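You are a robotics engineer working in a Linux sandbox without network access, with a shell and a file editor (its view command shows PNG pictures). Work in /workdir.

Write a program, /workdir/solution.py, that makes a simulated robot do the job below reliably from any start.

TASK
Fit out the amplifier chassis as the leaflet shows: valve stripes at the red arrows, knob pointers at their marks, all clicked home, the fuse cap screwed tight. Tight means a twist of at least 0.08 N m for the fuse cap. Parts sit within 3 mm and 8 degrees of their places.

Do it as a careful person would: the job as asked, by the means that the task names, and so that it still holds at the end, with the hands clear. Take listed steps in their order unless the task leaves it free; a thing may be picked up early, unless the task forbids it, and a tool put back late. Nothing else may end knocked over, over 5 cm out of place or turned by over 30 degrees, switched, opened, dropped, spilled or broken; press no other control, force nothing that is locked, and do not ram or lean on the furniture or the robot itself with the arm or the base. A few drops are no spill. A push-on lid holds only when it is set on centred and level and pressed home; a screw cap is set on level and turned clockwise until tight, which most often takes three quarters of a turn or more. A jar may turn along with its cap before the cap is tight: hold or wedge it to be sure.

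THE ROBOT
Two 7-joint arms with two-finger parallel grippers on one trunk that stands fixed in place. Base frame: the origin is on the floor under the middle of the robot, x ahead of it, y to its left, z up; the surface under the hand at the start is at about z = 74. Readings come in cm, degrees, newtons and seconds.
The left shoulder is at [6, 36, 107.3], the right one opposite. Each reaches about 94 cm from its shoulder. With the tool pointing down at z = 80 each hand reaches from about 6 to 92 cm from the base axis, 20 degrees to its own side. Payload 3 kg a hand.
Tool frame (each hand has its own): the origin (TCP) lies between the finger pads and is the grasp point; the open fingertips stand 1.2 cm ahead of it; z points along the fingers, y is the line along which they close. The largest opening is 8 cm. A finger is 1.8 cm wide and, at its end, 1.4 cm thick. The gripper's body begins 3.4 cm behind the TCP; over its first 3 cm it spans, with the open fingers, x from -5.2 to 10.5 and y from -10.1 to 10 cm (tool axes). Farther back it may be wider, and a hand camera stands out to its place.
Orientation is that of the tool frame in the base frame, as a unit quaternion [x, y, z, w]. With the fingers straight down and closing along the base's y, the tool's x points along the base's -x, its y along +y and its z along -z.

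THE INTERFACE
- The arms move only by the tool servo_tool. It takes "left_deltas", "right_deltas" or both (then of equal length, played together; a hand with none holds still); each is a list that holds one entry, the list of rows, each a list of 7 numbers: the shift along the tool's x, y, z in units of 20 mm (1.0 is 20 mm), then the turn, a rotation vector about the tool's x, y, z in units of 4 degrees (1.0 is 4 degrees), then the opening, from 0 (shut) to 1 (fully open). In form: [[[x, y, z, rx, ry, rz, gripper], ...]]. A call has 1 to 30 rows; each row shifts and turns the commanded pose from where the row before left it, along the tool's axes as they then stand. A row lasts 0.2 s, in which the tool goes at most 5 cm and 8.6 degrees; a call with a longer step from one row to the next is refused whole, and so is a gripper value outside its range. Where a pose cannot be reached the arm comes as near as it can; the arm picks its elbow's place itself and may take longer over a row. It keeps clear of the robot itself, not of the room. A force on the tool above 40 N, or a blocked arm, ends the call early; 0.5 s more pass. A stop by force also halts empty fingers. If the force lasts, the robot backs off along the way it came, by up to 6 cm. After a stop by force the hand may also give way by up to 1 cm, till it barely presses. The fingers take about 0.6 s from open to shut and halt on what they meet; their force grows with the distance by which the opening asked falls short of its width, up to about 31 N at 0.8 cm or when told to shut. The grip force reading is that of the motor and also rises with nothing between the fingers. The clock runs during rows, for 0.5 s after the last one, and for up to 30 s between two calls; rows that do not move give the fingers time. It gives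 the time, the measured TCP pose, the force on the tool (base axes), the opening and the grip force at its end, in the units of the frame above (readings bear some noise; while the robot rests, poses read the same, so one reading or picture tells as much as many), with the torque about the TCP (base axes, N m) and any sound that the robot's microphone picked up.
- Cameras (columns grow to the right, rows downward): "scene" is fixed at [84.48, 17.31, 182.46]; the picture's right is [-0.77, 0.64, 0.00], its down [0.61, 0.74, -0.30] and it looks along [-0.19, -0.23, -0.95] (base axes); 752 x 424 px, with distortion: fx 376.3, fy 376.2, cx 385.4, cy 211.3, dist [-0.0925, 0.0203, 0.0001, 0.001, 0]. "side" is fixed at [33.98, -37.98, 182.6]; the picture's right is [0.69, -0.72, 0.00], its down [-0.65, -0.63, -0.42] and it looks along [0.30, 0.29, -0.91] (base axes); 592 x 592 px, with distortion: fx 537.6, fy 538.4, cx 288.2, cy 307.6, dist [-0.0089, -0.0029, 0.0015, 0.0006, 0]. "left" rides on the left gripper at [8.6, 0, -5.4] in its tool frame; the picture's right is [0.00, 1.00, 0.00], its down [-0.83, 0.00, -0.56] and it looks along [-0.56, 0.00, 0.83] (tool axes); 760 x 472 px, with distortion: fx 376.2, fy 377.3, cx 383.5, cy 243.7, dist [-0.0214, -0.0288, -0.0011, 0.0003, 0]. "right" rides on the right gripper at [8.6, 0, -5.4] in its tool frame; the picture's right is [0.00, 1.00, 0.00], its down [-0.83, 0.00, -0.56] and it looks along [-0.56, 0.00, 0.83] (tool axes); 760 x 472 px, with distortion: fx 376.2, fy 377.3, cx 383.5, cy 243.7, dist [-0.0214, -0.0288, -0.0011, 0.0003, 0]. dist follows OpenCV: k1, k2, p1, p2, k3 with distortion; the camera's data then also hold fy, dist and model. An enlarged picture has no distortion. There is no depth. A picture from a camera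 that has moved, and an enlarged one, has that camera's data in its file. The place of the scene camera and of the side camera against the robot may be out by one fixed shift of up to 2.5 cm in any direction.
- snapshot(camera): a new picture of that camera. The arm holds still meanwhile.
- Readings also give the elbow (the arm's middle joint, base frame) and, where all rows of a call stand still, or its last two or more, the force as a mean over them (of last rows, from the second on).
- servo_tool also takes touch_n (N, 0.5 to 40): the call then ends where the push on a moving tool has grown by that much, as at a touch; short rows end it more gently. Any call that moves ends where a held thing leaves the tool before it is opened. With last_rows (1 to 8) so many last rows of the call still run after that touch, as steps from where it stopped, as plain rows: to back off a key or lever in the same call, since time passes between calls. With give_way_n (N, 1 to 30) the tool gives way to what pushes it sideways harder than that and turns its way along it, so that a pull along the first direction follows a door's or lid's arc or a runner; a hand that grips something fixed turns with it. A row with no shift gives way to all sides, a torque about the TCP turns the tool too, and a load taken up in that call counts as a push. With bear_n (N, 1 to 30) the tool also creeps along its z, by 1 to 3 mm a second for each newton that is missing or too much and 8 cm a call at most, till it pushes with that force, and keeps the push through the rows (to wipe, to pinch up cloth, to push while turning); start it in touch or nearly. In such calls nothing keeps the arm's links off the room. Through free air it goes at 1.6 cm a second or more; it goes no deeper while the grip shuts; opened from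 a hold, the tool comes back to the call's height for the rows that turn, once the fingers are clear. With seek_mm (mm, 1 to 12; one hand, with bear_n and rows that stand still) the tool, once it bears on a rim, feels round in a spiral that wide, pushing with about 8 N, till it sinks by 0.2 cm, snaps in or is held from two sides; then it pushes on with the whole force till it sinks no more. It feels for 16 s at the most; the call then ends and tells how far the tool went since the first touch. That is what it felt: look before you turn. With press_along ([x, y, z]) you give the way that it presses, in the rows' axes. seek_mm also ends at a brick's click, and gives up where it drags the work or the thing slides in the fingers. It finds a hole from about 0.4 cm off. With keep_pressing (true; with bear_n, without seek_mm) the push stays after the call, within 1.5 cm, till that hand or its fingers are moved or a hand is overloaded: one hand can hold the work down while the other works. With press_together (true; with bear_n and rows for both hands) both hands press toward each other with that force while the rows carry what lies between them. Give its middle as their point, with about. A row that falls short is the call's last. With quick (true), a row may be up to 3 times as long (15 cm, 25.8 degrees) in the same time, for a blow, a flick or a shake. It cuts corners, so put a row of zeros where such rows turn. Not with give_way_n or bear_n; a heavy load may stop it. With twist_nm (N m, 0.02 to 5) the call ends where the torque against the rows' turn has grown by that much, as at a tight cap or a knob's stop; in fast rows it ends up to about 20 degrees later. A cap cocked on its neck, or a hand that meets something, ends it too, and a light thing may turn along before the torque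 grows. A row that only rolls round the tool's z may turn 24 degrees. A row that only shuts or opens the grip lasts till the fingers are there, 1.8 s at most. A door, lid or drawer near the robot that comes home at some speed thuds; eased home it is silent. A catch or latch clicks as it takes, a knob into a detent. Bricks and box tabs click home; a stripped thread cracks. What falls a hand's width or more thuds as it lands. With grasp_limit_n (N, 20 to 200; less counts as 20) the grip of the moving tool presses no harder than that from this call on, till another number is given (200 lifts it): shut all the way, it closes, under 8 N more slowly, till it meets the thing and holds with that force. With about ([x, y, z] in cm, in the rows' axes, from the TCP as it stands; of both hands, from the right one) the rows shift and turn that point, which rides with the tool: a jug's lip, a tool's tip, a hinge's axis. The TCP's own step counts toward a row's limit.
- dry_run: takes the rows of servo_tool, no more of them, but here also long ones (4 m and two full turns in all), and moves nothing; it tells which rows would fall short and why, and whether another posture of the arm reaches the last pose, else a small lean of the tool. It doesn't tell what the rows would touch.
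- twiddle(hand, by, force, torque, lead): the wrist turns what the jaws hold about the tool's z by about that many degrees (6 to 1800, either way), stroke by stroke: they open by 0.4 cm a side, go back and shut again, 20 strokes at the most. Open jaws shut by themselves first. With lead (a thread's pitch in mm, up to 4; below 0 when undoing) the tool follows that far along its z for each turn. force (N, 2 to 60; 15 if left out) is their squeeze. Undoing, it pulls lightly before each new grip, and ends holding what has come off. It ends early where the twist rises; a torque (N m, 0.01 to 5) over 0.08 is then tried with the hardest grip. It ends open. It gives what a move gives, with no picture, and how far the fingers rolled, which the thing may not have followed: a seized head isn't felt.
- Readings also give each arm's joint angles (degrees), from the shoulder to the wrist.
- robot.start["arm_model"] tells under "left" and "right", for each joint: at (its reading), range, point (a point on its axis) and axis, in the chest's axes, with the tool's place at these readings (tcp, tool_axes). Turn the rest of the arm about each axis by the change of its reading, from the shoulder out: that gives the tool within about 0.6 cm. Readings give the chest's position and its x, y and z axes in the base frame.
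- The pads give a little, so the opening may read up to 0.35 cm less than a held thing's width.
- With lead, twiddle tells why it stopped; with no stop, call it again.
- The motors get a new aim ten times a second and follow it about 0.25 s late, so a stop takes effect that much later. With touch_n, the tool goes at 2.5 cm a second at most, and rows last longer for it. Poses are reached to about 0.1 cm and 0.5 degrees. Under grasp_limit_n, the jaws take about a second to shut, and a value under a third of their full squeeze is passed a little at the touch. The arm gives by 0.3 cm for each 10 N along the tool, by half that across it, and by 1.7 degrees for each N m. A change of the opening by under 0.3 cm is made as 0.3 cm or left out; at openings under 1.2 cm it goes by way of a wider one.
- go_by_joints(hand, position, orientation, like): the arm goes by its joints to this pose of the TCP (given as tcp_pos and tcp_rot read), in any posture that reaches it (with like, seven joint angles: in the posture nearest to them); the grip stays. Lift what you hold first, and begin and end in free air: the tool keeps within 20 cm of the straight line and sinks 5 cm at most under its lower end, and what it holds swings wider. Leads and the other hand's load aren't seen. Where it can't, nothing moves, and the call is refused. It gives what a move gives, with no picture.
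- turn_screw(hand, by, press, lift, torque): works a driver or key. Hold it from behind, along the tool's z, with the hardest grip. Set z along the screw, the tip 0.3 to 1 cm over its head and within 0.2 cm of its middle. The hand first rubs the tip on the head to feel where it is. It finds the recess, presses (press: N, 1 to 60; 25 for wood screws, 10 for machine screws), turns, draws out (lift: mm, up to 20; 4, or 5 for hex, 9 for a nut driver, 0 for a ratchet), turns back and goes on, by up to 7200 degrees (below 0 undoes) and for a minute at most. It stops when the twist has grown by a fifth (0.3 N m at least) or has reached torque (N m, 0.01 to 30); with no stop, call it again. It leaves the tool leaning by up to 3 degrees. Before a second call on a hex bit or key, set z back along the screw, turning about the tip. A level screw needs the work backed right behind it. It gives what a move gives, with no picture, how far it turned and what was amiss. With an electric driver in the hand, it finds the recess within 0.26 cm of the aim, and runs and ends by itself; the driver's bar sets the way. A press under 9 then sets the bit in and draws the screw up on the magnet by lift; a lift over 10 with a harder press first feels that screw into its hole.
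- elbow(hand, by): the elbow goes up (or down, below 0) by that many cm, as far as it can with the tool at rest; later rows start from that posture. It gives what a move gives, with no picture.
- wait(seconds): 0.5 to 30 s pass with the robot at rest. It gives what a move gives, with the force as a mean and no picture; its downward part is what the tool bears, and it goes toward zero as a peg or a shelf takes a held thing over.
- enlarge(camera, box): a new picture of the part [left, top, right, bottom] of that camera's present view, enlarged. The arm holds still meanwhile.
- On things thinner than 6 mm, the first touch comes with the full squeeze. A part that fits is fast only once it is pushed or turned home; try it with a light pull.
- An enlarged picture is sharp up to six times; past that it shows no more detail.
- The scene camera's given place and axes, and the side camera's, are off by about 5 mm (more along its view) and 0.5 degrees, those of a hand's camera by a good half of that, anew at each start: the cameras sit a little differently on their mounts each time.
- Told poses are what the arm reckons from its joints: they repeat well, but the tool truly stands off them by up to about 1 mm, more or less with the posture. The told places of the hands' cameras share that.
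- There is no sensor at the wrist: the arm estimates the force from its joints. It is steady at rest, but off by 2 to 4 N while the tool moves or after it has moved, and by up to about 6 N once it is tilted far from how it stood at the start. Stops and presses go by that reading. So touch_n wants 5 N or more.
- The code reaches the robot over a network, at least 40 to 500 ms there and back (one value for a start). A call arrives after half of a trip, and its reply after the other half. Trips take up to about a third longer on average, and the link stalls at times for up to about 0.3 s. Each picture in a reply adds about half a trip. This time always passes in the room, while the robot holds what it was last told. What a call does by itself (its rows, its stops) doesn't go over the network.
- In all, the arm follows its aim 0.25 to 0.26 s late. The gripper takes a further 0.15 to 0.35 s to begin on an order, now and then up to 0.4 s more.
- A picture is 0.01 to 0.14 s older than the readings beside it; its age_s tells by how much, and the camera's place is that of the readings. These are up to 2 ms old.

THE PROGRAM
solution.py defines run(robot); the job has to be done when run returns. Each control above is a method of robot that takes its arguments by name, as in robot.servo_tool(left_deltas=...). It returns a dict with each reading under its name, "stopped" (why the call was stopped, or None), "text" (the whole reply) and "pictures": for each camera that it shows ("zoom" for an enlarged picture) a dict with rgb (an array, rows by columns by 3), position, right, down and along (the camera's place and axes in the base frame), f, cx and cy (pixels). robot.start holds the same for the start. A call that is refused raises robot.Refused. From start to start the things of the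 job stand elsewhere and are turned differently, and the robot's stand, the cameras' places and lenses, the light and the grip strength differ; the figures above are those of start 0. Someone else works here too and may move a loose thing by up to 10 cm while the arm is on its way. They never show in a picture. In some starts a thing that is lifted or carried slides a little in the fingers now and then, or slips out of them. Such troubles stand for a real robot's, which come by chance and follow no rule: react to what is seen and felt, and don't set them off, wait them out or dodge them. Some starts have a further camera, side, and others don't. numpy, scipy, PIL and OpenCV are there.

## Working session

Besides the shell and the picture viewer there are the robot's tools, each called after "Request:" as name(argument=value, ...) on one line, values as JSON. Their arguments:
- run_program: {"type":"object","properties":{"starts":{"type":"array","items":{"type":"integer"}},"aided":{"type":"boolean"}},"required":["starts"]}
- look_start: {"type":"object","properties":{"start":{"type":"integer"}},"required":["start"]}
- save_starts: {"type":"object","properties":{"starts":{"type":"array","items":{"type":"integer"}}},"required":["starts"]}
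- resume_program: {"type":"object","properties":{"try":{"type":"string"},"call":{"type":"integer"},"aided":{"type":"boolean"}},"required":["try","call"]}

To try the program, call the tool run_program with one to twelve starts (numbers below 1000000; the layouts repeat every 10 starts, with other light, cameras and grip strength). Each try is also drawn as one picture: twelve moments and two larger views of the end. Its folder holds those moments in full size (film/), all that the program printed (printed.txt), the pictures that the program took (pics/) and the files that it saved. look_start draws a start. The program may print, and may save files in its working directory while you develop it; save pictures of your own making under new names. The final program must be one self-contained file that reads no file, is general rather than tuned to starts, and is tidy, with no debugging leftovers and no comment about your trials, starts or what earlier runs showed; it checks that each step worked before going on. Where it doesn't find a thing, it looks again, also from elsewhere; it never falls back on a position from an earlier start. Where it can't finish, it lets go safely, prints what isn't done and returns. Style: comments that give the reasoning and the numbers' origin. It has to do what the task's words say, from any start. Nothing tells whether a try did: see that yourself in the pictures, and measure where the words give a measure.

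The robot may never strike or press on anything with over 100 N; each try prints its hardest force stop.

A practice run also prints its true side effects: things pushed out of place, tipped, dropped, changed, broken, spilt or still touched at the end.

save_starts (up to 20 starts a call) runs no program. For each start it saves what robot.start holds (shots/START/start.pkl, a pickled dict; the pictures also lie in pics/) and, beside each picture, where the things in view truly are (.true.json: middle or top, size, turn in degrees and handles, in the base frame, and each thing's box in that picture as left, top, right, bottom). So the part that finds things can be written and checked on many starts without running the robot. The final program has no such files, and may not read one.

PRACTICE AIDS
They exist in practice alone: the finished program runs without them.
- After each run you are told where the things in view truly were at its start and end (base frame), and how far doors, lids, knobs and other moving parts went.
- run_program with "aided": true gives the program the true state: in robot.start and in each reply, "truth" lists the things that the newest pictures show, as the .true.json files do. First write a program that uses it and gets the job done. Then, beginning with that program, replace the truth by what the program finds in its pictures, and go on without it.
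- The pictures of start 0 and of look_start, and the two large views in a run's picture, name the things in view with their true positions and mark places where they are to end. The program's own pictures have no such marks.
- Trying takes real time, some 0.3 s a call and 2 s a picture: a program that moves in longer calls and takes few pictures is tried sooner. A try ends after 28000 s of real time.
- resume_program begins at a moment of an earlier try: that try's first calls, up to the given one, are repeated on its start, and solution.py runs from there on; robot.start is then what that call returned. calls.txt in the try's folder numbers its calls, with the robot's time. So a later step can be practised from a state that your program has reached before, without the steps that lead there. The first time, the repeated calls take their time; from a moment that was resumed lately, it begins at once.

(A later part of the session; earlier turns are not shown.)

```bash
cd /workdir; cat src/50_arm.py src/70_scout.py
```

```text
# ---------------------------------------------------------------------------------------------
# An arm with its hand and camera
# ---------------------------------------------------------------------------------------------

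class Mishap(Exception):
    """A step didn't work out.  With a place, things there may not be as they were thought to be."""

    def __init__(self, why, place=None):
        super().__init__(why)
        self.place = place


class Moved(Mishap):
    """The chassis has been moved."""


class Missing(Mishap):
    """No part of a kind that is needed has been found."""


class Stuck(Mishap):
    """The hands can't get at a part."""


def lost(part, why):
    """The mishap of a part that isn't where it was thought to be."""
    part.seat, part.fast = None, False
    return Mishap(f"the {part.kind.name} {why}", part.place)


def finger_points():
    """The skin of the finger on the +y side, from its pad; it thickens towards the hand."""
    points = []
    for z in (1.2, 0.7, 0.1, -0.6, -1.4, -2.3, -3.2):
        thick = np.interp(z, [-2.3, 1.2], [2.6, 1.4])
        points += [grid([-0.95, 0.95], [0.0, thick / 2, thick], [z]), grid([-0.32, 0.32], [0.0, thick], [z])]
    return np.concatenate(points)


def body_points():
    """The skin of the gripper's body, the box on its back, the camera with its bracket and the wrist."""
    across = np.linspace(-10.1, 10.1, 17)
    points = [grid([-2.1, -0.7, 0.7, 2.1], across, [-3.4]), grid([-5.2, -3.8], [-1.7, 0.0, 1.7], [-4.9, -6.6, -8.3])]
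    points += [grid([-half, half], across, [z]) for z, half in ((-4.8, 2.3), (-6.3, 2.5), (-8.0, 2.8), (-10.0, 3.2))]
    points += [grid([x], [-2.2, -0.7, 0.7, 2.2], [z]) for x, z in
               ((4.5, -8.6), (6.0, -7.8), (7.6, -6.6), (8.6, -5.6), (9.7, -5.2), (10.6, -6.2), (11.3, -7.3), (9.5, -9.0))]
    return np.concatenate(points + [circle(0, 0, z, 4.7, 14)[:, :3] for z in (-11.0, -13.5, -16.0)])


FINGER, BODY = finger_points(), body_points()
BOWL = np.concatenate([circle(0, 0, -np.cos(a), np.sin(a), n)[:, :3] for a, n in ((0.0, 1), (0.6, 7), (1.2, 11))])


def fingers(openings):
    """The skins of both fingers in the tool's frame, for one opening or for each of several."""
    one = FINGER + np.multiply.outer(openings, [0.0, 0.5, 0.0])[..., None, :]
    return np.concatenate([one, one * [1, -1, 1]], axis=-2)


class Arm:
    def __init__(self, robot, side):
        self.robot, self.side, self.reply = robot, side, robot.start
        self.sign = 1.0 if side == "left" else -1.0
        self.shoulder = np.add(robot.start["chest position"], robot.start["arm_model"][side]["point"][0])
        camera = robot.start["pictures"][side]
        told = frame(np.transpose([camera[k] for k in ("right", "down", "along")]), camera["position"])
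        self.lens = np.linalg.inv(self.tool) @ told
        self.f, self.centre = camera["f"], np.array([camera["cx"], camera["cy"]])
        self.size = np.array(camera["rgb"].shape[1::-1])
        self.mount, self.white = np.eye(4), np.ones(3)  # the camera's errors; calibrate() sets them
        self.aperture = 8.0                             # the opening asked
        self.load, self.hold = None, None               # the part in the fingers, and its pose in the tool's frame
        self.home = frame(DOWN, self.shoulder + [32.0, 12.0 * self.sign, 0.0])  # clear of the other arm's work

    @property
    def tool(self):
        return frame(Rotation.from_quat(self.reply[self.side + "_tcp_rot"]).as_matrix(), self.reply[self.side + "_tcp_pos"])

    @property
    def opening(self):
        return self.reply[self.side + "_opening"]

    @property
    def wound(self):
        """Whether joints 1 and 3, which line up when the upper arm is upright, have turned far against each other."""
        return abs(self.reply[self.side + "_joint angles"][2]) > 80.0

    def is_at(self, pose):
        error = np.linalg.inv(pose) @ self.tool
        return norm(place_of(error)) < 0.25 and np.degrees(Rotation.from_matrix(error[:3, :3]).magnitude()) < 1.5

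    def heard(self, sound):
        return any(sound in line for line in self.reply["text"].splitlines() if "heard" in line)

    # ---- what it can reach

    def posture(self, poses):
        """The strain (infinite out of reach) and the skin of the wrist for these poses of the tool.

        The lengths and ranges are those of robot.start["arm_model"]: upper arm 32.66, forearm 39.28
        with a kink of 12.1 degrees, and the last joint's axis 8.8 from the wrist, 20.7 behind the
        TCP.  The elbow is taken to stand upright over the line from shoulder to wrist.
        """
        along, x = axis_of(poses), poses[..., :3, 0]
        flange = place_of(poses) - 20.7 * along
        forearm = unit(flange - self.shoulder)
        for _ in range(8):
            back = unit(dot(forearm, along)[..., None] * along - forearm)
            wrist = flange + 8.8 * back
            reach, out = norm(wrist - self.shoulder), unit((wrist - self.shoulder) * [1, 1, 0])
            bend = np.arccos(np.clip((reach ** 2 + 39.28 ** 2 - 32.66 ** 2) / (2 * reach * 39.28), -1, 1))
            pitch = (np.arccos((wrist - self.shoulder)[..., 2] / reach) + bend + np.radians(12.1))[..., None]
            forearm = np.sin(pitch) * out + np.cos(pitch) * UP
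        left = np.cross(along, back)
        roll, flex = angle_between(left, np.cross(UP, out)), angle_between(forearm, along)
        twist = wrap(self.sign * np.degrees(np.arctan2(-dot(np.cross(back, x), along), dot(back, x))) + 45.0)
        # Each of these runs from 0, where it is easy, to 1 at a limit that leaves some room to spare.
        strains = np.stack([(reach - 66.0) / 5.4, (32.0 - reach) / 8.0, (roll - 50.0) / 50.0, (35.0 - flex) / 20.0,
                            (flex - 130.0) / 30.0, (np.abs(twist) - 110.0) / 40.0,
                            (-self.sign * poses[..., 1, 3] - 8.0) / 16.0]).clip(0.0)
        strain = np.where(strains.max(0) < 1.0, np.square(strains).sum(0), np.inf)
        joints = np.stack([wrist, wrist + 8.0 * left, wrist + 7.0 * left - 11.0 * forearm, flange], axis=-2)
        return strain, (joints[..., None, :] + 5.8 * BOWL).reshape(joints.shape[:-2] + (-1, 3))

    def between(self, start, goal, stride):
        """Poses from one to another, turning the way round that the last joint's range allows."""
        ends = []
        for pose in (start, goal):
            lean = swing(-UP, axis_of(pose))
            yaw = bearing((turn(-lean) @ pose[:3, :3] @ DOWN)[:, 0])
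            middle = bearing(place_of(pose) - self.shoulder) - 45.0 * self.sign
            ends.append(np.r_[place_of(pose), lean, middle + wrap(yaw - middle)])
        way = ends[1] - ends[0]
        degrees = min(8.0, 3.0 * stride)  # a row may turn by 8.6 degrees
        steps = np.linspace(*ends, int(max(norm(way[:3]) / stride, (norm(way[3:6]) + abs(way[6])) / degrees)) + 2)
        return frame(turn(steps[:, 3:6]) @ yawed(steps[:, 6]) @ DOWN, steps[:, :3])

    # ---- moving

    def follow(self, poses, **how):
        """Go through these poses from the first one on.  Tells why the arm stopped early, if it did."""
        steps = np.linalg.inv(poses[:-1]) @ poses[1:]
        rows = np.c_[place_of(steps) / 2.0, Rotation.from_matrix(steps[:, :3, :3]).as_rotvec(degrees=True) / 4.0,
                     np.full(len(steps), self.aperture / 8.0)]
        for first in range(0, len(rows), 30):
            self.reply = self.robot.servo_tool(**{self.side + "_deltas": [rows[first:first + 30].tolist()]}, **how)
            self.check_load()
            if self.reply["stopped"]:
                break
        return self.reply["stopped"]

    def check_load(self):
        if self.load and (self.opening < self.load.kind.radius or "left the tool" in (self.reply["stopped"] or "")):
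            part, self.load = self.load, None
            part.pose = self.tool @ self.hold
            raise lost(part, "slipped out of the fingers")

    def glide(self, goal, stride=3.0, **how):
        return self.follow(self.between(self.tool, goal, stride), **how)

    def unwind(self):
        """Rise well above the bench and go home by the joints, into the posture of the start."""
        self.glide(shifted(self.tool, max(102.0 - self.tool[2, 3], 0.0) * UP), 2.0)
        for _ in range(2):
            try:
                self.reply = self.robot.go_by_joints(hand=self.side, position=place_of(self.home).tolist(),
                                                     orientation=Rotation.from_matrix(self.home[:3, :3]).as_quat().tolist(),
                                                     like=self.robot.start[self.side + "_joint angles"])
                return self.check_load()
            except self.robot.Refused:
                self.glide(self.home)

    def grip(self, aperture):
        self.aperture = aperture
        self.follow(np.array([self.tool] * 2))

    # ---- looking

    def viewpoints(self, target, azimuth, slant, distance):
        """Poses of the tool from which the camera looks at a point along these headings and slants."""
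        axes = yawed(azimuth) @ turn(np.outer(20.0 - slant, [0, 1, 0])) @ DOWN  # 20 degrees in, the fingers are out of the way
        ray = heading(azimuth) * np.sin(np.radians(slant))[:, None] - np.outer(np.cos(np.radians(slant)), UP)
        return frame(axes, target - distance[:, None] * ray - axes @ place_of(self.lens))

    def picture(self, target, width):
        """An enlarged picture that is about that many cm wide at a point."""
        x, y, depth = carry(np.linalg.inv(self.tool @ self.lens), [target])[0]
        half = self.size / 2 * np.clip(width * self.f / depth / self.size[0], 1 / 6, 1)
        middle = np.clip(self.centre + self.f * np.array([x, y]) / depth, half, self.size - half)
        reply = self.robot.enlarge(camera=self.side, box=[int(v) for v in np.r_[middle - half, middle + half]])
        view = View(reply["pictures"]["zoom"], self, target)
        for finger in np.split(fingers(self.opening + 0.1), 2):
            view.hide(carry(view.tool, finger * [1.15, 1.0, 1.0] + 0.1 * UP))
        return view


# ---------------------------------------------------------------------------------------------
# Getting about and looking.  One arm works at a time; the other waits at its home.
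# ---------------------------------------------------------------------------------------------

TABLE = np.array([68.0, 0.0, 74.0])      # a point on the table, in the middle of what both arms reach


def seen_from(arm, target, azimuth, slant):
    """A liking for lines of sight with that slant, that far to the side of the one from the shoulder."""
    wish = np.cos(np.radians(slant)) * UP - np.sin(np.radians(slant)) * heading(bearing(target - arm.shoulder) + azimuth)
    return lambda rays: -angle_between(rays, wish) / 6.0


def unlike(views, part):
    """A liking for lines of sight that add most to the views taken of a part, and show its ends if it lies.

    A picture tells only in which plane through the eye the part's axis lies, so these planes should cross.
    """
    axis, taken = axis_of(part.pose), [place_of(view.camera) - part.place for view in views]
    ends = 4.0 * (part.kind.topsy and part.tilt > 45.0)

    def liking(rays):
        news = [angle_between(rays, ray).clip(0.0, 65.0) / 28.0 + 3.0 * norm(np.cross(unit(np.cross(axis, rays)), unit(np.cross(axis, ray))))
                for ray in taken]
        return np.min(news or [0.0], axis=0) - np.abs(angle_between(rays, UP) - 36.0) / 20.0 + ends * np.abs(rays @ axis).clip(0.0, 0.55)
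    return liking


class Scout:
    def __init__(self, robot):
        self.arms = [Arm(robot, "left"), Arm(robot, "right")]
        # Until the chassis is found, this stands for things of any height that may be on the table.
        self.bench = Bench(frame(place=TABLE + (MAT_HEIGHT + CHASSIS_HEIGHT) * UP))
        self.bench.fixed += 13.0

    def travel(self, arm, goal):
        room = Room(self.bench, arm.load)
        for mover, pose in [(other, other.home) for other in self.arms if other is not arm] + [(arm, goal)]:
            for attempt in range(4):  # a row that falls short is a call's last
                if mover.is_at(pose):
                    break
                if mover.wound or attempt == 2:
                    mover.unwind()
                if why := mover.follow(room.route(mover, pose)):
                    raise Mishap(f"the {mover.side} arm was stopped on its way: {why}", place_of(mover.tool))
        if not arm.is_at(goal):
            raise Mishap(f"the {arm.side} arm doesn't reach {place_of(goal).round()}")

    def look(self, arms, target, width, distance, liking, part=None):
        """A picture of a point, or of the part there, from the best place that a hand can get to."""
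        room = Room(self.bench, part)
        azimuth, slant, farther = grid(np.arange(0, 360, 15), np.arange(8, 58, 7), [0, 5, 10]).T
        choices = []
        for arm in arms:
            tools = arm.viewpoints(target, azimuth, slant, distance + farther)
            eyes = place_of(tools @ arm.lens)
            way = norm(place_of(tools) - place_of(arm.tool)) / 40.0 + angle_between(tools[:, :3, 0], arm.tool[:3, 0]) / 180.0
            costs = 2.0 * arm.posture(tools)[0] + 0.15 * farther + way - liking(unit(eyes - target))
            if part:
                costs += 6.0 * room.hidden(part.kind.hull(part.pose)[::5], eyes)
            costs[room.shortfall(arm, tools) > -1.0] = np.inf
            choices.append((costs.min(), arm, tools[costs.argmin()]))
        cost, arm, tool = min(choices, key=lambda choice: choice[0])
        if np.isinf(cost):
            return []
        self.travel(arm, tool)
        return [arm.picture(target, width)]

    def arm_for(self, point):
        return min(self.arms, key=lambda arm: norm(point - arm.shoulder))

    def locate(self):
        """Find the chassis in wide pictures; then fit it, and the cameras' mounts, in close ones."""
        for azimuth, arm in itertools.product((0.0, 40.0, -40.0), self.arms):
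            target = TABLE + [0.0, 8.0 * arm.sign, 5.0]
            chassis = find_chassis(self.look([arm], target, 200.0, 42.0, seen_from(arm, target, azimuth, 25.0)), TABLE)
            if chassis is None:
                continue
            self.bench.move_chassis(chassis)
            views = []
            for arm in sorted(self.arms, key=lambda other: other is not arm):
                target = place_of(chassis) + [0.0, 4.0 * arm.sign, 0.0]
                # Only views from different distances tell an error along the camera's axis from one of height.
                for side, slant, distance in ((65, 36, 21), (0, 8, 42), (0, 45, 32), (-65, 36, 21)):
                    views += self.look([arm], target, 30.0, distance, seen_from(arm, target, side, slant))
            for view in views:
                self.bench.mask(view)
            chassis = calibrate(views, chassis, self.arms)
            if all(sight_chassis(view, chassis) is not None for view in views):
                return self.bench.move_chassis(chassis)
        raise Mishap("the chassis is nowhere to be seen")

    def survey(self, slant=22.0):
        """Picture the table around the chassis, patch by patch and from two sides, and map it."""
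        middle, views, wide = place_of(self.bench.chassis), [], []
        for arm in sorted(self.arms, key=lambda arm: arm.is_at(arm.home)):
            patches = [(-21, 9), (-21, 27), (-21, 44), (-4, 44), (-4, 27), (13, 27), (13, 44)]
            targets = [middle + [x, y * arm.sign, -3.8] for x, y in patches]
            for side, order in ((45.0, targets), (-45.0, targets[::-1])):
                for target in order:
                    views += self.look([arm], target, 36.0, 38.0, seen_from(arm, target, side, slant))
            target = middle + [0.0, 12.0 * arm.sign, 0.0]
            wide += self.look([arm], target, 200.0, 42.0, seen_from(arm, target, 0.0, slant + 3.0))
        self.bench.find_furniture(views + wide)
        self.bench.find_anew(views, middle + [-4.0, 0.0, 0.0], (27.0, 55.0))

    def search_near(self, point):
        """Look around a point for the parts that are missing, also on the chassis."""
        target, arm, views = np.r_[point[:2], self.bench.supports()[cells_of(point)] + 1.0], self.arm_for(point), []
        for side, slant in ((60, 29), (0, 8), (0, 36), (-60, 29)):
            views += self.look([arm], target, 42.0, 36.0, seen_from(arm, target, side, slant))
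        self.bench.find_anew(views, target, (14.7, 14.7))

    def study(self, part, views=()):
        """Look at a part closely, from more sides until its pose and its right end are sure and its mark is read."""
        kind, views = part.kind, list(views)
        part.marked, sure = False, False
        for count in range(2, 6):
            for _ in range(count - len(views)):
                views += self.look(self.arms, part.place, kind.length + 8.0, 20.0, unlike(views, part), part)
            for view in views:
                self.bench.mask(view, part)
            flips = (0.0, 180.0) if kind.topsy and not part.seat else (0.0,)
            poses = np.array([polish(views, kind, part.pose @ frame(turn([flip, 0.0, 0.0]))) for flip in flips])
            scores = agreement(views, kind.shape, poses)
            sure = scores.max() > SURE and (part.seat or self.bench.possible(kind, poses)[scores.argmax()])
            if sure:
                self.bench.put(part, self.bench.settle(views, kind, poses[scores.argmax()]))
                if len(flips) > 1 and np.ptp(scores) < 0.06 or count == 2 and scores.max() < SURE + 0.25:
                    continue
                if not kind.mark or part.tilt > 45.0:
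                    break
                if (pose := read_mark(views, kind, part.pose)) is not None:
                    part.pose, part.marked = pose, True
                    break
            elif count > 2:
                break
        if not sure:
            raise lost(part, "isn't where it was")
```

```bash
cd /workdir; cat src/80_job.py dev/devtail.py
```

```text
# ---------------------------------------------------------------------------------------------
# The job
# ---------------------------------------------------------------------------------------------

MOVES = 10               # tries for one seat; a lying part takes three moves when all goes well
TOUCH = 7.0              # a push that counts as a touch; the force reading drifts by up to 4 N
PRESS = 33.0             # push fits take up to 30 N, and the arm backs off at 40
# Where a part is tried, around its aim, if it meets a rim.
PROBES = np.r_[np.zeros((1, 3)), 0.12 * heading(np.arange(0.0, 360.0, 60.0)), 0.24 * heading(np.arange(18.0, 360.0, 36.0))]


def squared(hold, endwise):
    """A part's pose in the tool's frame once the pads have centred it and, by its sides, turned it flat to them."""
    along = axis_of(hold) * [1, endwise, 1]
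    return frame(turn(swing(axis_of(hold), along)) @ hold[:3, :3], place_of(hold) * [1, 0, 1])


class Job(Scout):

    # ---- taking and leaving

    def approach(self, part, move):
        """Come down around a part, after a last look at it from just above, and shut the fingers."""
        arm, kind = move.arm, part.kind
        rise = kind.hull(part.pose)[:, 2].max() + 1.5 - carry(move.start, fingers(move.opening))[:, 2].min()
        hover = shifted(move.start, max(rise, 3.5) * UP - move.roll)
        arm.aperture = move.opening
        self.travel(arm, hover)
        view = arm.picture(part.place, kind.length + 6.0)
        self.bench.mask(view, part)
        pose, score = best_fit([view], kind.shape, part.pose[None], doubt((0.15, 0.15, 0.03), 0.5), (0.3, 0.2, 0.12))
        if score < SURE or norm(place_of(pose) - part.place) > 0.25:
            pose = part.pose
            self.study(part)
            if norm(place_of(pose) - part.place) > 0.2 or angle_between(axis_of(pose), axis_of(part.pose)) > 5.0:
                raise Mishap(f"the {kind.name} has moved")
            self.travel(arm, hover)
        pose = shifted(pose, move.roll)
        start = shifted(move.start, place_of(pose) - place_of(move.pose))
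        arm.glide(shifted(start, 3.0 * UP - move.roll))
        if move.roll.any():
            astride = shifted(start, ASTRIDE * kind.radius * UP)
            arm.glide(shifted(astride, -move.roll), 0.3, touch_n=TOUCH)
            arm.glide(astride, 0.1, touch_n=TOUCH)
        if arm.glide(start, 0.3, touch_n=TOUCH) and arm.tool[2, 3] > start[2, 3] + 0.35:
            raise lost(part, "or something next to it is in the fingers' way")
        arm.grip(0.0)
        endwise = move.width == kind.length
        if abs(arm.opening - move.width) > 0.5 + 0.2 * endwise or arm.opening < kind.radius:  # the pads give by up to 0.35 cm
            arm.grip(move.opening)
            raise lost(part, "isn't between the fingers as it should be")
        arm.load, arm.hold = part, squared(np.linalg.inv(arm.tool) @ pose, endwise)

    def lift(self, arm, opening):
        part = arm.load
        if arm.glide(shifted(arm.tool, 1.6 * UP), 0.4, touch_n=20.0):
            self.let_go(arm, opening)
            raise lost(part, "didn't come up freely")
        part.seat, part.fast = None, False

    def aim(self, arm, goal, lift, seat=None):
        """Hold the part that high over its goal, going by a picture of it in the fingers.

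        Gives the tool's pose for the goal itself.  Where the chassis shows in the same picture,
        the errors of the arm and of the camera's mount drop out.
        """
        kind = arm.load.kind
        self.travel(arm, shifted(goal @ np.linalg.inv(arm.hold), lift * UP))
        view = arm.picture(place_of(arm.tool @ arm.hold) - 0.25 * kind.length * UP, kind.length + 9.0)
        pose = fit_held(view, kind, arm.tool @ arm.hold)
        arm.hold = np.linalg.inv(arm.tool) @ pose
        if seat:
            self.bench.mask(view, arm.load)
            view.hide(kind.hull(pose))
            if (chassis := sight_chassis(view, self.bench.chassis)) is None:
                raise Moved("the chassis isn't where it was")
            goal = chassis @ np.linalg.inv(self.bench.chassis) @ goal
            self.bench.move_chassis(shifted(self.bench.chassis, (place_of(chassis) - place_of(self.bench.chassis)) * [0.6, 0.6, 0.0]))  # it creeps
        return goal @ np.linalg.inv(arm.hold)

    def let_go(self, arm, opening):
        """Open the fingers and rise until they are clear of the part."""
        part, arm.load = arm.load, None
        self.bench.put(part, arm.tool @ arm.hold)
        arm.grip(opening)
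        rise = part.kind.hull(part.pose)[:, 2].max() + 1.5 - carry(arm.tool, fingers(opening))[:, 2].min()
        arm.glide(shifted(arm.tool, max(rise, 3.5) * UP), 1.0)

    def put_down(self, arm, goal, opening):
        tool = self.aim(arm, goal, 1.5)
        # Short rows keep the touch light, although the stop takes effect 0.25 s late.
        arm.glide(shifted(tool, -0.9 * UP), 0.085, touch_n=5.0)
        self.let_go(arm, opening)

    def put_aside(self, arm):
        """Put down what the hand holds, in any way in which it will rest."""
        if (goal := Room(self.bench, arm.load).rest_for(arm)) is None:
            raise Mishap(f"there is no room to put down the {arm.load.kind.name}")
        self.put_down(arm, goal, min(arm.opening + 2.0, 8.0))

    # ---- fitting

    def press(self, arm, tool, seat):
        """Lower the part lightly and, unless it has met a rim, push it home.  Tells whether it went home."""
        arm.glide(shifted(tool, -0.6 * UP), 0.11, touch_n=TOUCH)
        if arm.tool[2, 3] > tool[2, 3] + seat.entered:
            return False
        if seat.clicks:
            # Pushing up on it bends the arm by 0.05 cm for each N, and outwards by a seventh of that.
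            inward = unit((arm.shoulder - place_of(tool)) * [1, 1, 0])
            arm.glide(shifted(arm.tool, (1.7 + arm.tool[2, 3] - tool[2, 3]) * (inward / 7.0 - UP)), 0.11, touch_n=PRESS)
        return arm.heard("snap") or not seat.clicks

    def insert(self, arm, goal, seat):
        """Try the part at its aim and then around it.  It is lifted in between, as sliding on a rim would tilt it."""
        mouth = seat.mouth - seat.depth
        tool = self.aim(arm, goal, mouth + 1.3, seat)
        for probe in PROBES:
            arm.glide(shifted(tool, probe + (mouth + 0.45) * UP), 0.5)
            if self.press(arm, shifted(tool, probe), seat):
                return
            arm.glide(frame(arm.tool[:3, :3], [*arm.tool[:2, 3], tool[2, 3] + mouth + 0.7]), 0.5)
        raise Mishap(f"the {seat.kind.name} didn't go into its seat")

    def screw_on(self, arm):
        """Turn the cap until the twist has twice in a row reached nearly twice what is asked for."""
        part, start, stops = arm.load, arm.tool, 0
        arm.load = None
        for _ in range(30):  # the thread takes about two turns, or 16 strokes
            arm.reply = arm.robot.twiddle(hand=arm.side, by=45.0, force=15.0, torque=0.15, lead=1.5)
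            stops = stops + 1 if "twist" in (arm.reply["stopped"] or "") else 0
            arm.aperture = arm.opening
            start[2, 3] = arm.tool[2, 3]
            arm.glide(start)
            if stops == 2:
                break
        arm.load = part
        return stops == 2

    def install(self, arm, goal, move):
        part, seat = arm.load, move.seat
        if part.seat:  # it only has to be turned, set upright or pressed
            tool = goal @ np.linalg.inv(arm.hold)
            arm.glide(frame(tool[:3, :3], [*tool[:2, 3], arm.tool[2, 3]]), 0.5)
            part.fast = part.fast and not arm.heard("pop")
            part.fast = self.press(arm, tool, seat) or part.fast
        else:
            self.insert(arm, goal, seat)
            part.fast = True
        if seat.kind is FUSE_CAP:
            part.fast = self.screw_on(arm)
        self.let_go(arm, move.opening)
        if not (part.fast and seat.kind is FUSE_CAP):  # black on black, it is better felt than seen
            self.study(part, [arm.picture(part.place, part.kind.length + 6.0)])

    def is_home(self, part):
        """Whether a part is fast, and well within the 8 degrees that are asked for.  Its seat leaves it 0.1 cm of play."""
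        if not part.fast:
            return False
        error = np.linalg.inv(part.seat.pose(self.bench.chassis)) @ part.pose
        return (norm(error[:2, 3]) < 0.5 and abs(error[2, 3]) < 0.4 and part.tilt < part.seat.lean
                and (not part.kind.mark or part.marked and abs(bearing(error[:3, 0])) < 5.0))

    def is_done(self, seat):
        return any(part.seat is seat and self.is_home(part) for part in self.bench.parts)

    def choose(self, seat):
        """The part for a seat and its next move, or else a move that gets a neighbour out of its way."""
        parts = ([part for part in self.bench.parts if part.seat is seat]
                 or [part for part in self.bench.parts if part.kind is seat.kind and not part.seat])
        if not parts:
            raise Missing(f"no {seat.kind.name} is to be seen")
        part = min(parts, key=lambda part: Planner(self.bench, self.arms, part, seat).effort())
        if not part.seat:
            self.study(part)
        if move := Planner(self.bench, self.arms, part, seat).best():
            return part, move
        neighbours = [other for other in self.bench.parts if other is not part and not other.seat and norm(other.place - part.place) < 15.0]
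        for other in sorted(neighbours, key=lambda other: Planner(self.bench, self.arms, part, seat, other).effort() + 0.1 * norm(other.place - part.place)):
            self.study(other)
            if move := Planner(self.bench, self.arms, other, next(s for s in SEATS if s.kind is other.kind)).away_from(part.place):
                return other, move
        raise Stuck(f"the {part.kind.name} can't be taken")

    def advance(self, seat):
        """Make one move that brings a part nearer to this seat."""
        part, move = self.choose(seat)
        goal = move.end @ np.linalg.inv(move.start) @ move.pose
        self.approach(part, move)
        if not (move.seat and part.seat is move.seat):
            self.lift(move.arm, move.opening)
        if move.seat:
            self.install(move.arm, goal, move)
        else:
            self.put_down(move.arm, goal, move.opening)

    def recover(self, mishap):
        """Get the hands free, and find again whatever has gone astray."""
        for arm in self.arms:
            if arm.load:
                self.put_aside(arm)
        if isinstance(mishap, Moved):
            self.locate()
        if isinstance(mishap, (Missing, Moved)):
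            self.survey()
        elif mishap.place is not None:
            self.search_near(mishap.place)

    def attempt(self, step, *arguments):
        """Take a step, and if it goes wrong put things in order again, as far as that can be done.  Gives the mishaps."""
        mishaps = []
        for _ in range(4):
            try:
                step(*arguments)
                break
            except Mishap as mishap:
                print(f"Trouble: {mishap}.")
                mishaps.append(mishap)
                step, arguments = self.recover, [mishap]
        return mishaps

    def fit(self, seat):
        covered = [other for other in SEATS[:SEATS.index(seat)] if other.spot == seat.spot]
        for _ in range(MOVES):
            if self.is_done(seat) or not all(map(self.is_done, covered)) or any(arm.load for arm in self.arms):
                break
            if any(isinstance(mishap, Stuck) for mishap in self.attempt(self.advance, seat)):
                break

    def inspect(self):
        """Look again at each part that shows: fitting its neighbours may have disturbed it."""
        for part in sorted(self.bench.parts, key=lambda part: -part.place[1]):
            if part.fast and part.kind not in (SMALL_VALVE, FUSE, FUSE_CAP):
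                self.attempt(self.study, part)

    def finish(self):
        """Bring both hands clear of the work, and tell what isn't done."""
        for arm in self.arms:
            if arm.load:
                self.attempt(self.put_aside, arm)
            self.attempt(self.travel, arm, arm.home)
        for number, seat in enumerate(SEATS, 1):
            if not self.is_done(seat):
                print(f"Not done: step {number}, the {seat.kind.name}.")


def run(robot):
    job = Job(robot)
    try:
        job.locate()
        job.survey()
        for _ in range(3):
            for seat in SEATS:
                job.fit(seat)
            job.inspect()
            if all(map(job.is_done, SEATS)):
                break
    except Mishap as mishap:
        print(f"Trouble: {mishap}.")
    job.finish()


# ================= DEV =================
import time, pickle, traceback, os
np.set_printoptions(precision=2, suppress=True, linewidth=220)
class Spy:
    def __init__(s, robot): s.r = robot; s.start = robot.start; s.Refused = robot.Refused; s.n = 0; s.clock = 0; s.truth = robot.start.get('truth')
    def __getattr__(s, name):
        f = getattr(s.r, name)
        def call(**kw):
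            r = f(**kw); s.n += 1; s.clock = r.get('clock', s.clock); s.truth = r.get('truth') or s.truth
            if name != 'enlarge':
                side = kw.get('hand') or ('left' if 'left_deltas' in kw else 'right')
                extra = [l[:200] for l in r['text'].split('\n') if l and not l.startswith(('left_', 'right_', 'chest', 'clock', 'left joints', 'right joints'))]
                how = {k: v for k, v in kw.items() if 'deltas' not in k and k != 'press_along'}
                if extra or how or VERBOSE: print(f'    #{s.n} t={s.clock:.0f} {side[0]} {how or ""} p={r[side + "_tcp_pos"]} F={r[side + "_ft_force"]} o={r[side + "_opening"]} g={r[side + "_grip_force"]}', *extra, flush=True)
            return r
        return call
VERBOSE = False
SPY = None
def desc(pose): return f'{place_of(pose)} tilt {angle_between(axis_of(pose), UP):.1f}/{bearing(axis_of(pose)):.0f} spin {bearing(pose[:3, 0]):.1f}'
def wrap_method(cls, name, before=None, after=None):
    f = getattr(cls, name) if cls else globals()[name]
    def g(*a, **k):
        if before: before(*a, **k)
        r = f(*a, **k)
        if after: after(r, *a, **k)
        return r
    setattr(cls, name, g) if cls else globals().__setitem__(name, g)
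def overlay(v, items, name):
    im = np.ascontiguousarray((255 * (v.rgb[:, :, ::-1] / 255.) ** 0.8).astype(np.uint8)); im[v.clear == 0] = im[v.clear == 0] * 0.6
    for shape, pose, c in items:
        X, T, w = v.outline(shape, pose[None])
        for u in v.project(X[0][w[0] > 0]):
            if abs(u).max() < 3000: cv2.circle(im, (int(u[0] * 16), int(u[1] * 16)), 22, c, -1, cv2.LINE_AA, 4)
    cv2.imwrite(f'o{SPY.n:04d}_{name}.jpg', im)
def near_truth(place):
    t = min(SPY.truth or [], key=lambda t: norm(place - t['centre']), default=None)
    return f"| truth {t['name']} {t['centre']} tilt {t.get('tilt')} yaw {t.get('yaw')}" if t and norm(place - t['centre']) < 2 else ''
LAST = {}
def _pic(v, arm, *a): LAST['view'] = v; LAST.setdefault('views', []).append(v); del LAST['views'][:-7]
wrap_method(Arm, 'picture', after=_pic)
def keep(v, name, **more):
    pickle.dump(dict(side=v.arm.side, tool=v.tool, mount=v.arm.mount, white=v.arm.white, told=v.told, f=v.f, centre=v.centre, scale=v.scale, opening=v.arm.opening, n=SPY.n, truth=SPY.truth, **more), open(f'k{SPY.n:04d}_{name}.pkl', 'wb'))
def _held(pose, view, kind, guess):
    sc = agreement([view], kind.shape, pose[None])[0]
    d = np.linalg.inv(view.tool) @ pose; g = np.linalg.inv(view.tool) @ guess
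    print(f'  held #{SPY.n} score {sc:.2f} shift {place_of(d) - place_of(g)} spin {wrap(bearing((np.linalg.inv(guess) @ pose)[:3, 0])):.1f} at {place_of(pose)}', near_truth(place_of(pose)))
    overlay(view, [(kind.shape, guess, (0, 0, 255)), (kind.shape, pose, (0, 255, 0))], 'held')
    keep(view, 'held', kind=kind.name, guess=guess)
wrap_method(None, 'fit_held', after=_held)
def _sight(pose, view, ch):
    wire = CHASSIS.wire[view.shows(carry(ch, CHASSIS.wire[:, :3]))]
    print(f'  chassis #{SPY.n} n {len(wire)}', None if pose is None else (place_of(pose) - place_of(ch), round(float(agreement([view], Flat([wire]), pose[None])[0]), 2) if len(wire) else 0))
    if pose is None: overlay(view, [(CHASSIS, ch, (0, 0, 255))], 'chassis')
wrap_method(None, 'sight_chassis', after=_sight)
def _study0(job, part, views=()): LAST['n'] = SPY.n; LAST['pose'] = part.pose; LAST['k'] = LAST['views'][-1] if LAST.get('views') else None; LAST['given'] = list(views)
def _study(r, job, part, views=()):
    V = LAST['views']; V = LAST['given'] + V[(V.index(LAST['k']) + 1 if LAST['k'] in V else 0):]
    sc, fl = agreement(V, part.kind.shape, np.array([part.pose, part.pose @ frame(turn([180.0, 0, 0]))]))
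    print(f'  study #{LAST["n"]}-{SPY.n} {part.kind.name} views {len(V)} score {sc:.2f}{f"/{fl:.2f}" if part.kind.topsy else ""} {desc(part.pose)} marked {part.marked} moved {part.place - place_of(LAST["pose"])}',
          f'off seat {part.place - place_of(part.seat.pose(job.bench.chassis))}' if part.seat else '', near_truth(part.place))
    if sc < 0.6:
        for i, v in enumerate(V): overlay(v, [(part.kind.shape, part.pose, (0, 255, 0))], f'study{i}')
wrap_method(Scout, 'study', _study0, _study)
def _appr(job, part, m):
    lean = lambda T: angle_between(axis_of(T), -UP)
    print(f'  move #{SPY.n} {m.arm.side} cost {m.cost:.1f} lean {lean(m.start):.0f}/{lean(m.end):.0f} w {m.width:.1f} op {m.opening:.1f} from {place_of(m.start)} to {place_of(m.end)}', 'SEAT' if m.seat else '', f'ROLL {m.roll}' if m.roll.any() else '')
wrap_method(Job, 'approach', _appr, lambda *a: _ref(*a))
_bf = best_fit
def best_fit(views, shape, guesses, prior, reaches, tolerance=0.12):
    r = _bf(views, shape, guesses, prior, reaches, tolerance)
    if reaches == (0.3, 0.2, 0.12) and len(views) == 1:
        print(f'  hover #{SPY.n} score {r[1]:.2f} shift {place_of(r[0]) - place_of(guesses[0])}')
        if r[1] < 0.6: overlay(views[0], [(shape, r[0], (0, 255, 0))], 'hover')
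    return r
class Abort(Exception): pass
def _fitted(r, job, seat):
    LAST['job'] = job
    if not job.is_done(seat):
        LAST['failed'] = LAST.get('failed', 0) + 1; print('SEAT FAILED', SEATS.index(seat))
        if LAST['failed'] > ABORT[0]: raise Abort
def _rec(job, m):
    LAST['job'] = job; LAST['troubles'] = LAST.get('troubles', 0) + 1
    if LAST['troubles'] > ABORT[1] or time.time() - T0 > ABORT[2]: raise Abort
ABORT = [1, 22, 4500]
wrap_method(Job, 'recover', _rec)
wrap_method(Arm, 'unwind', lambda arm: print(f'  unwind #{SPY.n} {arm.side}', arm.reply[arm.side + '_joint angles']))
def _press(r, job, arm, tool, seat): print(f'  press #{SPY.n} ok {r} above {arm.tool[2, 3] - tool[2, 3]:.2f} off {(place_of(arm.tool) - place_of(tool))[:2]}')
wrap_method(Job, 'press', after=_press)
def _ref(r, job, part, m):
    print(f'  gripped #{SPY.n} o={m.arm.opening} hold {place_of(m.arm.hold)}')
wrap_method(Job, 'fit', lambda job, seat: job.is_done(seat) or print(f'=== {SEATS.index(seat)} {seat.kind.name} #{SPY.n} t={SPY.clock:.0f} real={time.time() - T0:.0f}', flush=True),
            _fitted)
def _anew(r, b, *a):
    print(f'found {len(b.parts)} #{SPY.n} t={SPY.clock:.0f} real={time.time() - T0:.0f} chassis {desc(b.chassis)} holders {len(b.holders)}')
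    for p in b.parts:
        if not p.seat: print('     ', p.kind.name, desc(p.pose), near_truth(p.place))
wrap_method(Bench, 'find_anew', after=_anew)
RESULT = []
_run = run
def run(robot):
    global SPY, T0
    SPY, T0 = Spy(robot), time.time()
    try: (globals().get('experiment') or _run)(SPY)
    except Abort: print('ABORTED')
    except Exception: print(traceback.format_exc())
    job = LAST.get('job')
    print('RESULT', job and ''.join('+' if job.is_done(s) else '-' for s in SEATS), 'troubles', LAST.get('troubles', 0), f't={SPY.clock:.0f} real={time.time() - T0:.0f} calls={SPY.n}')
```

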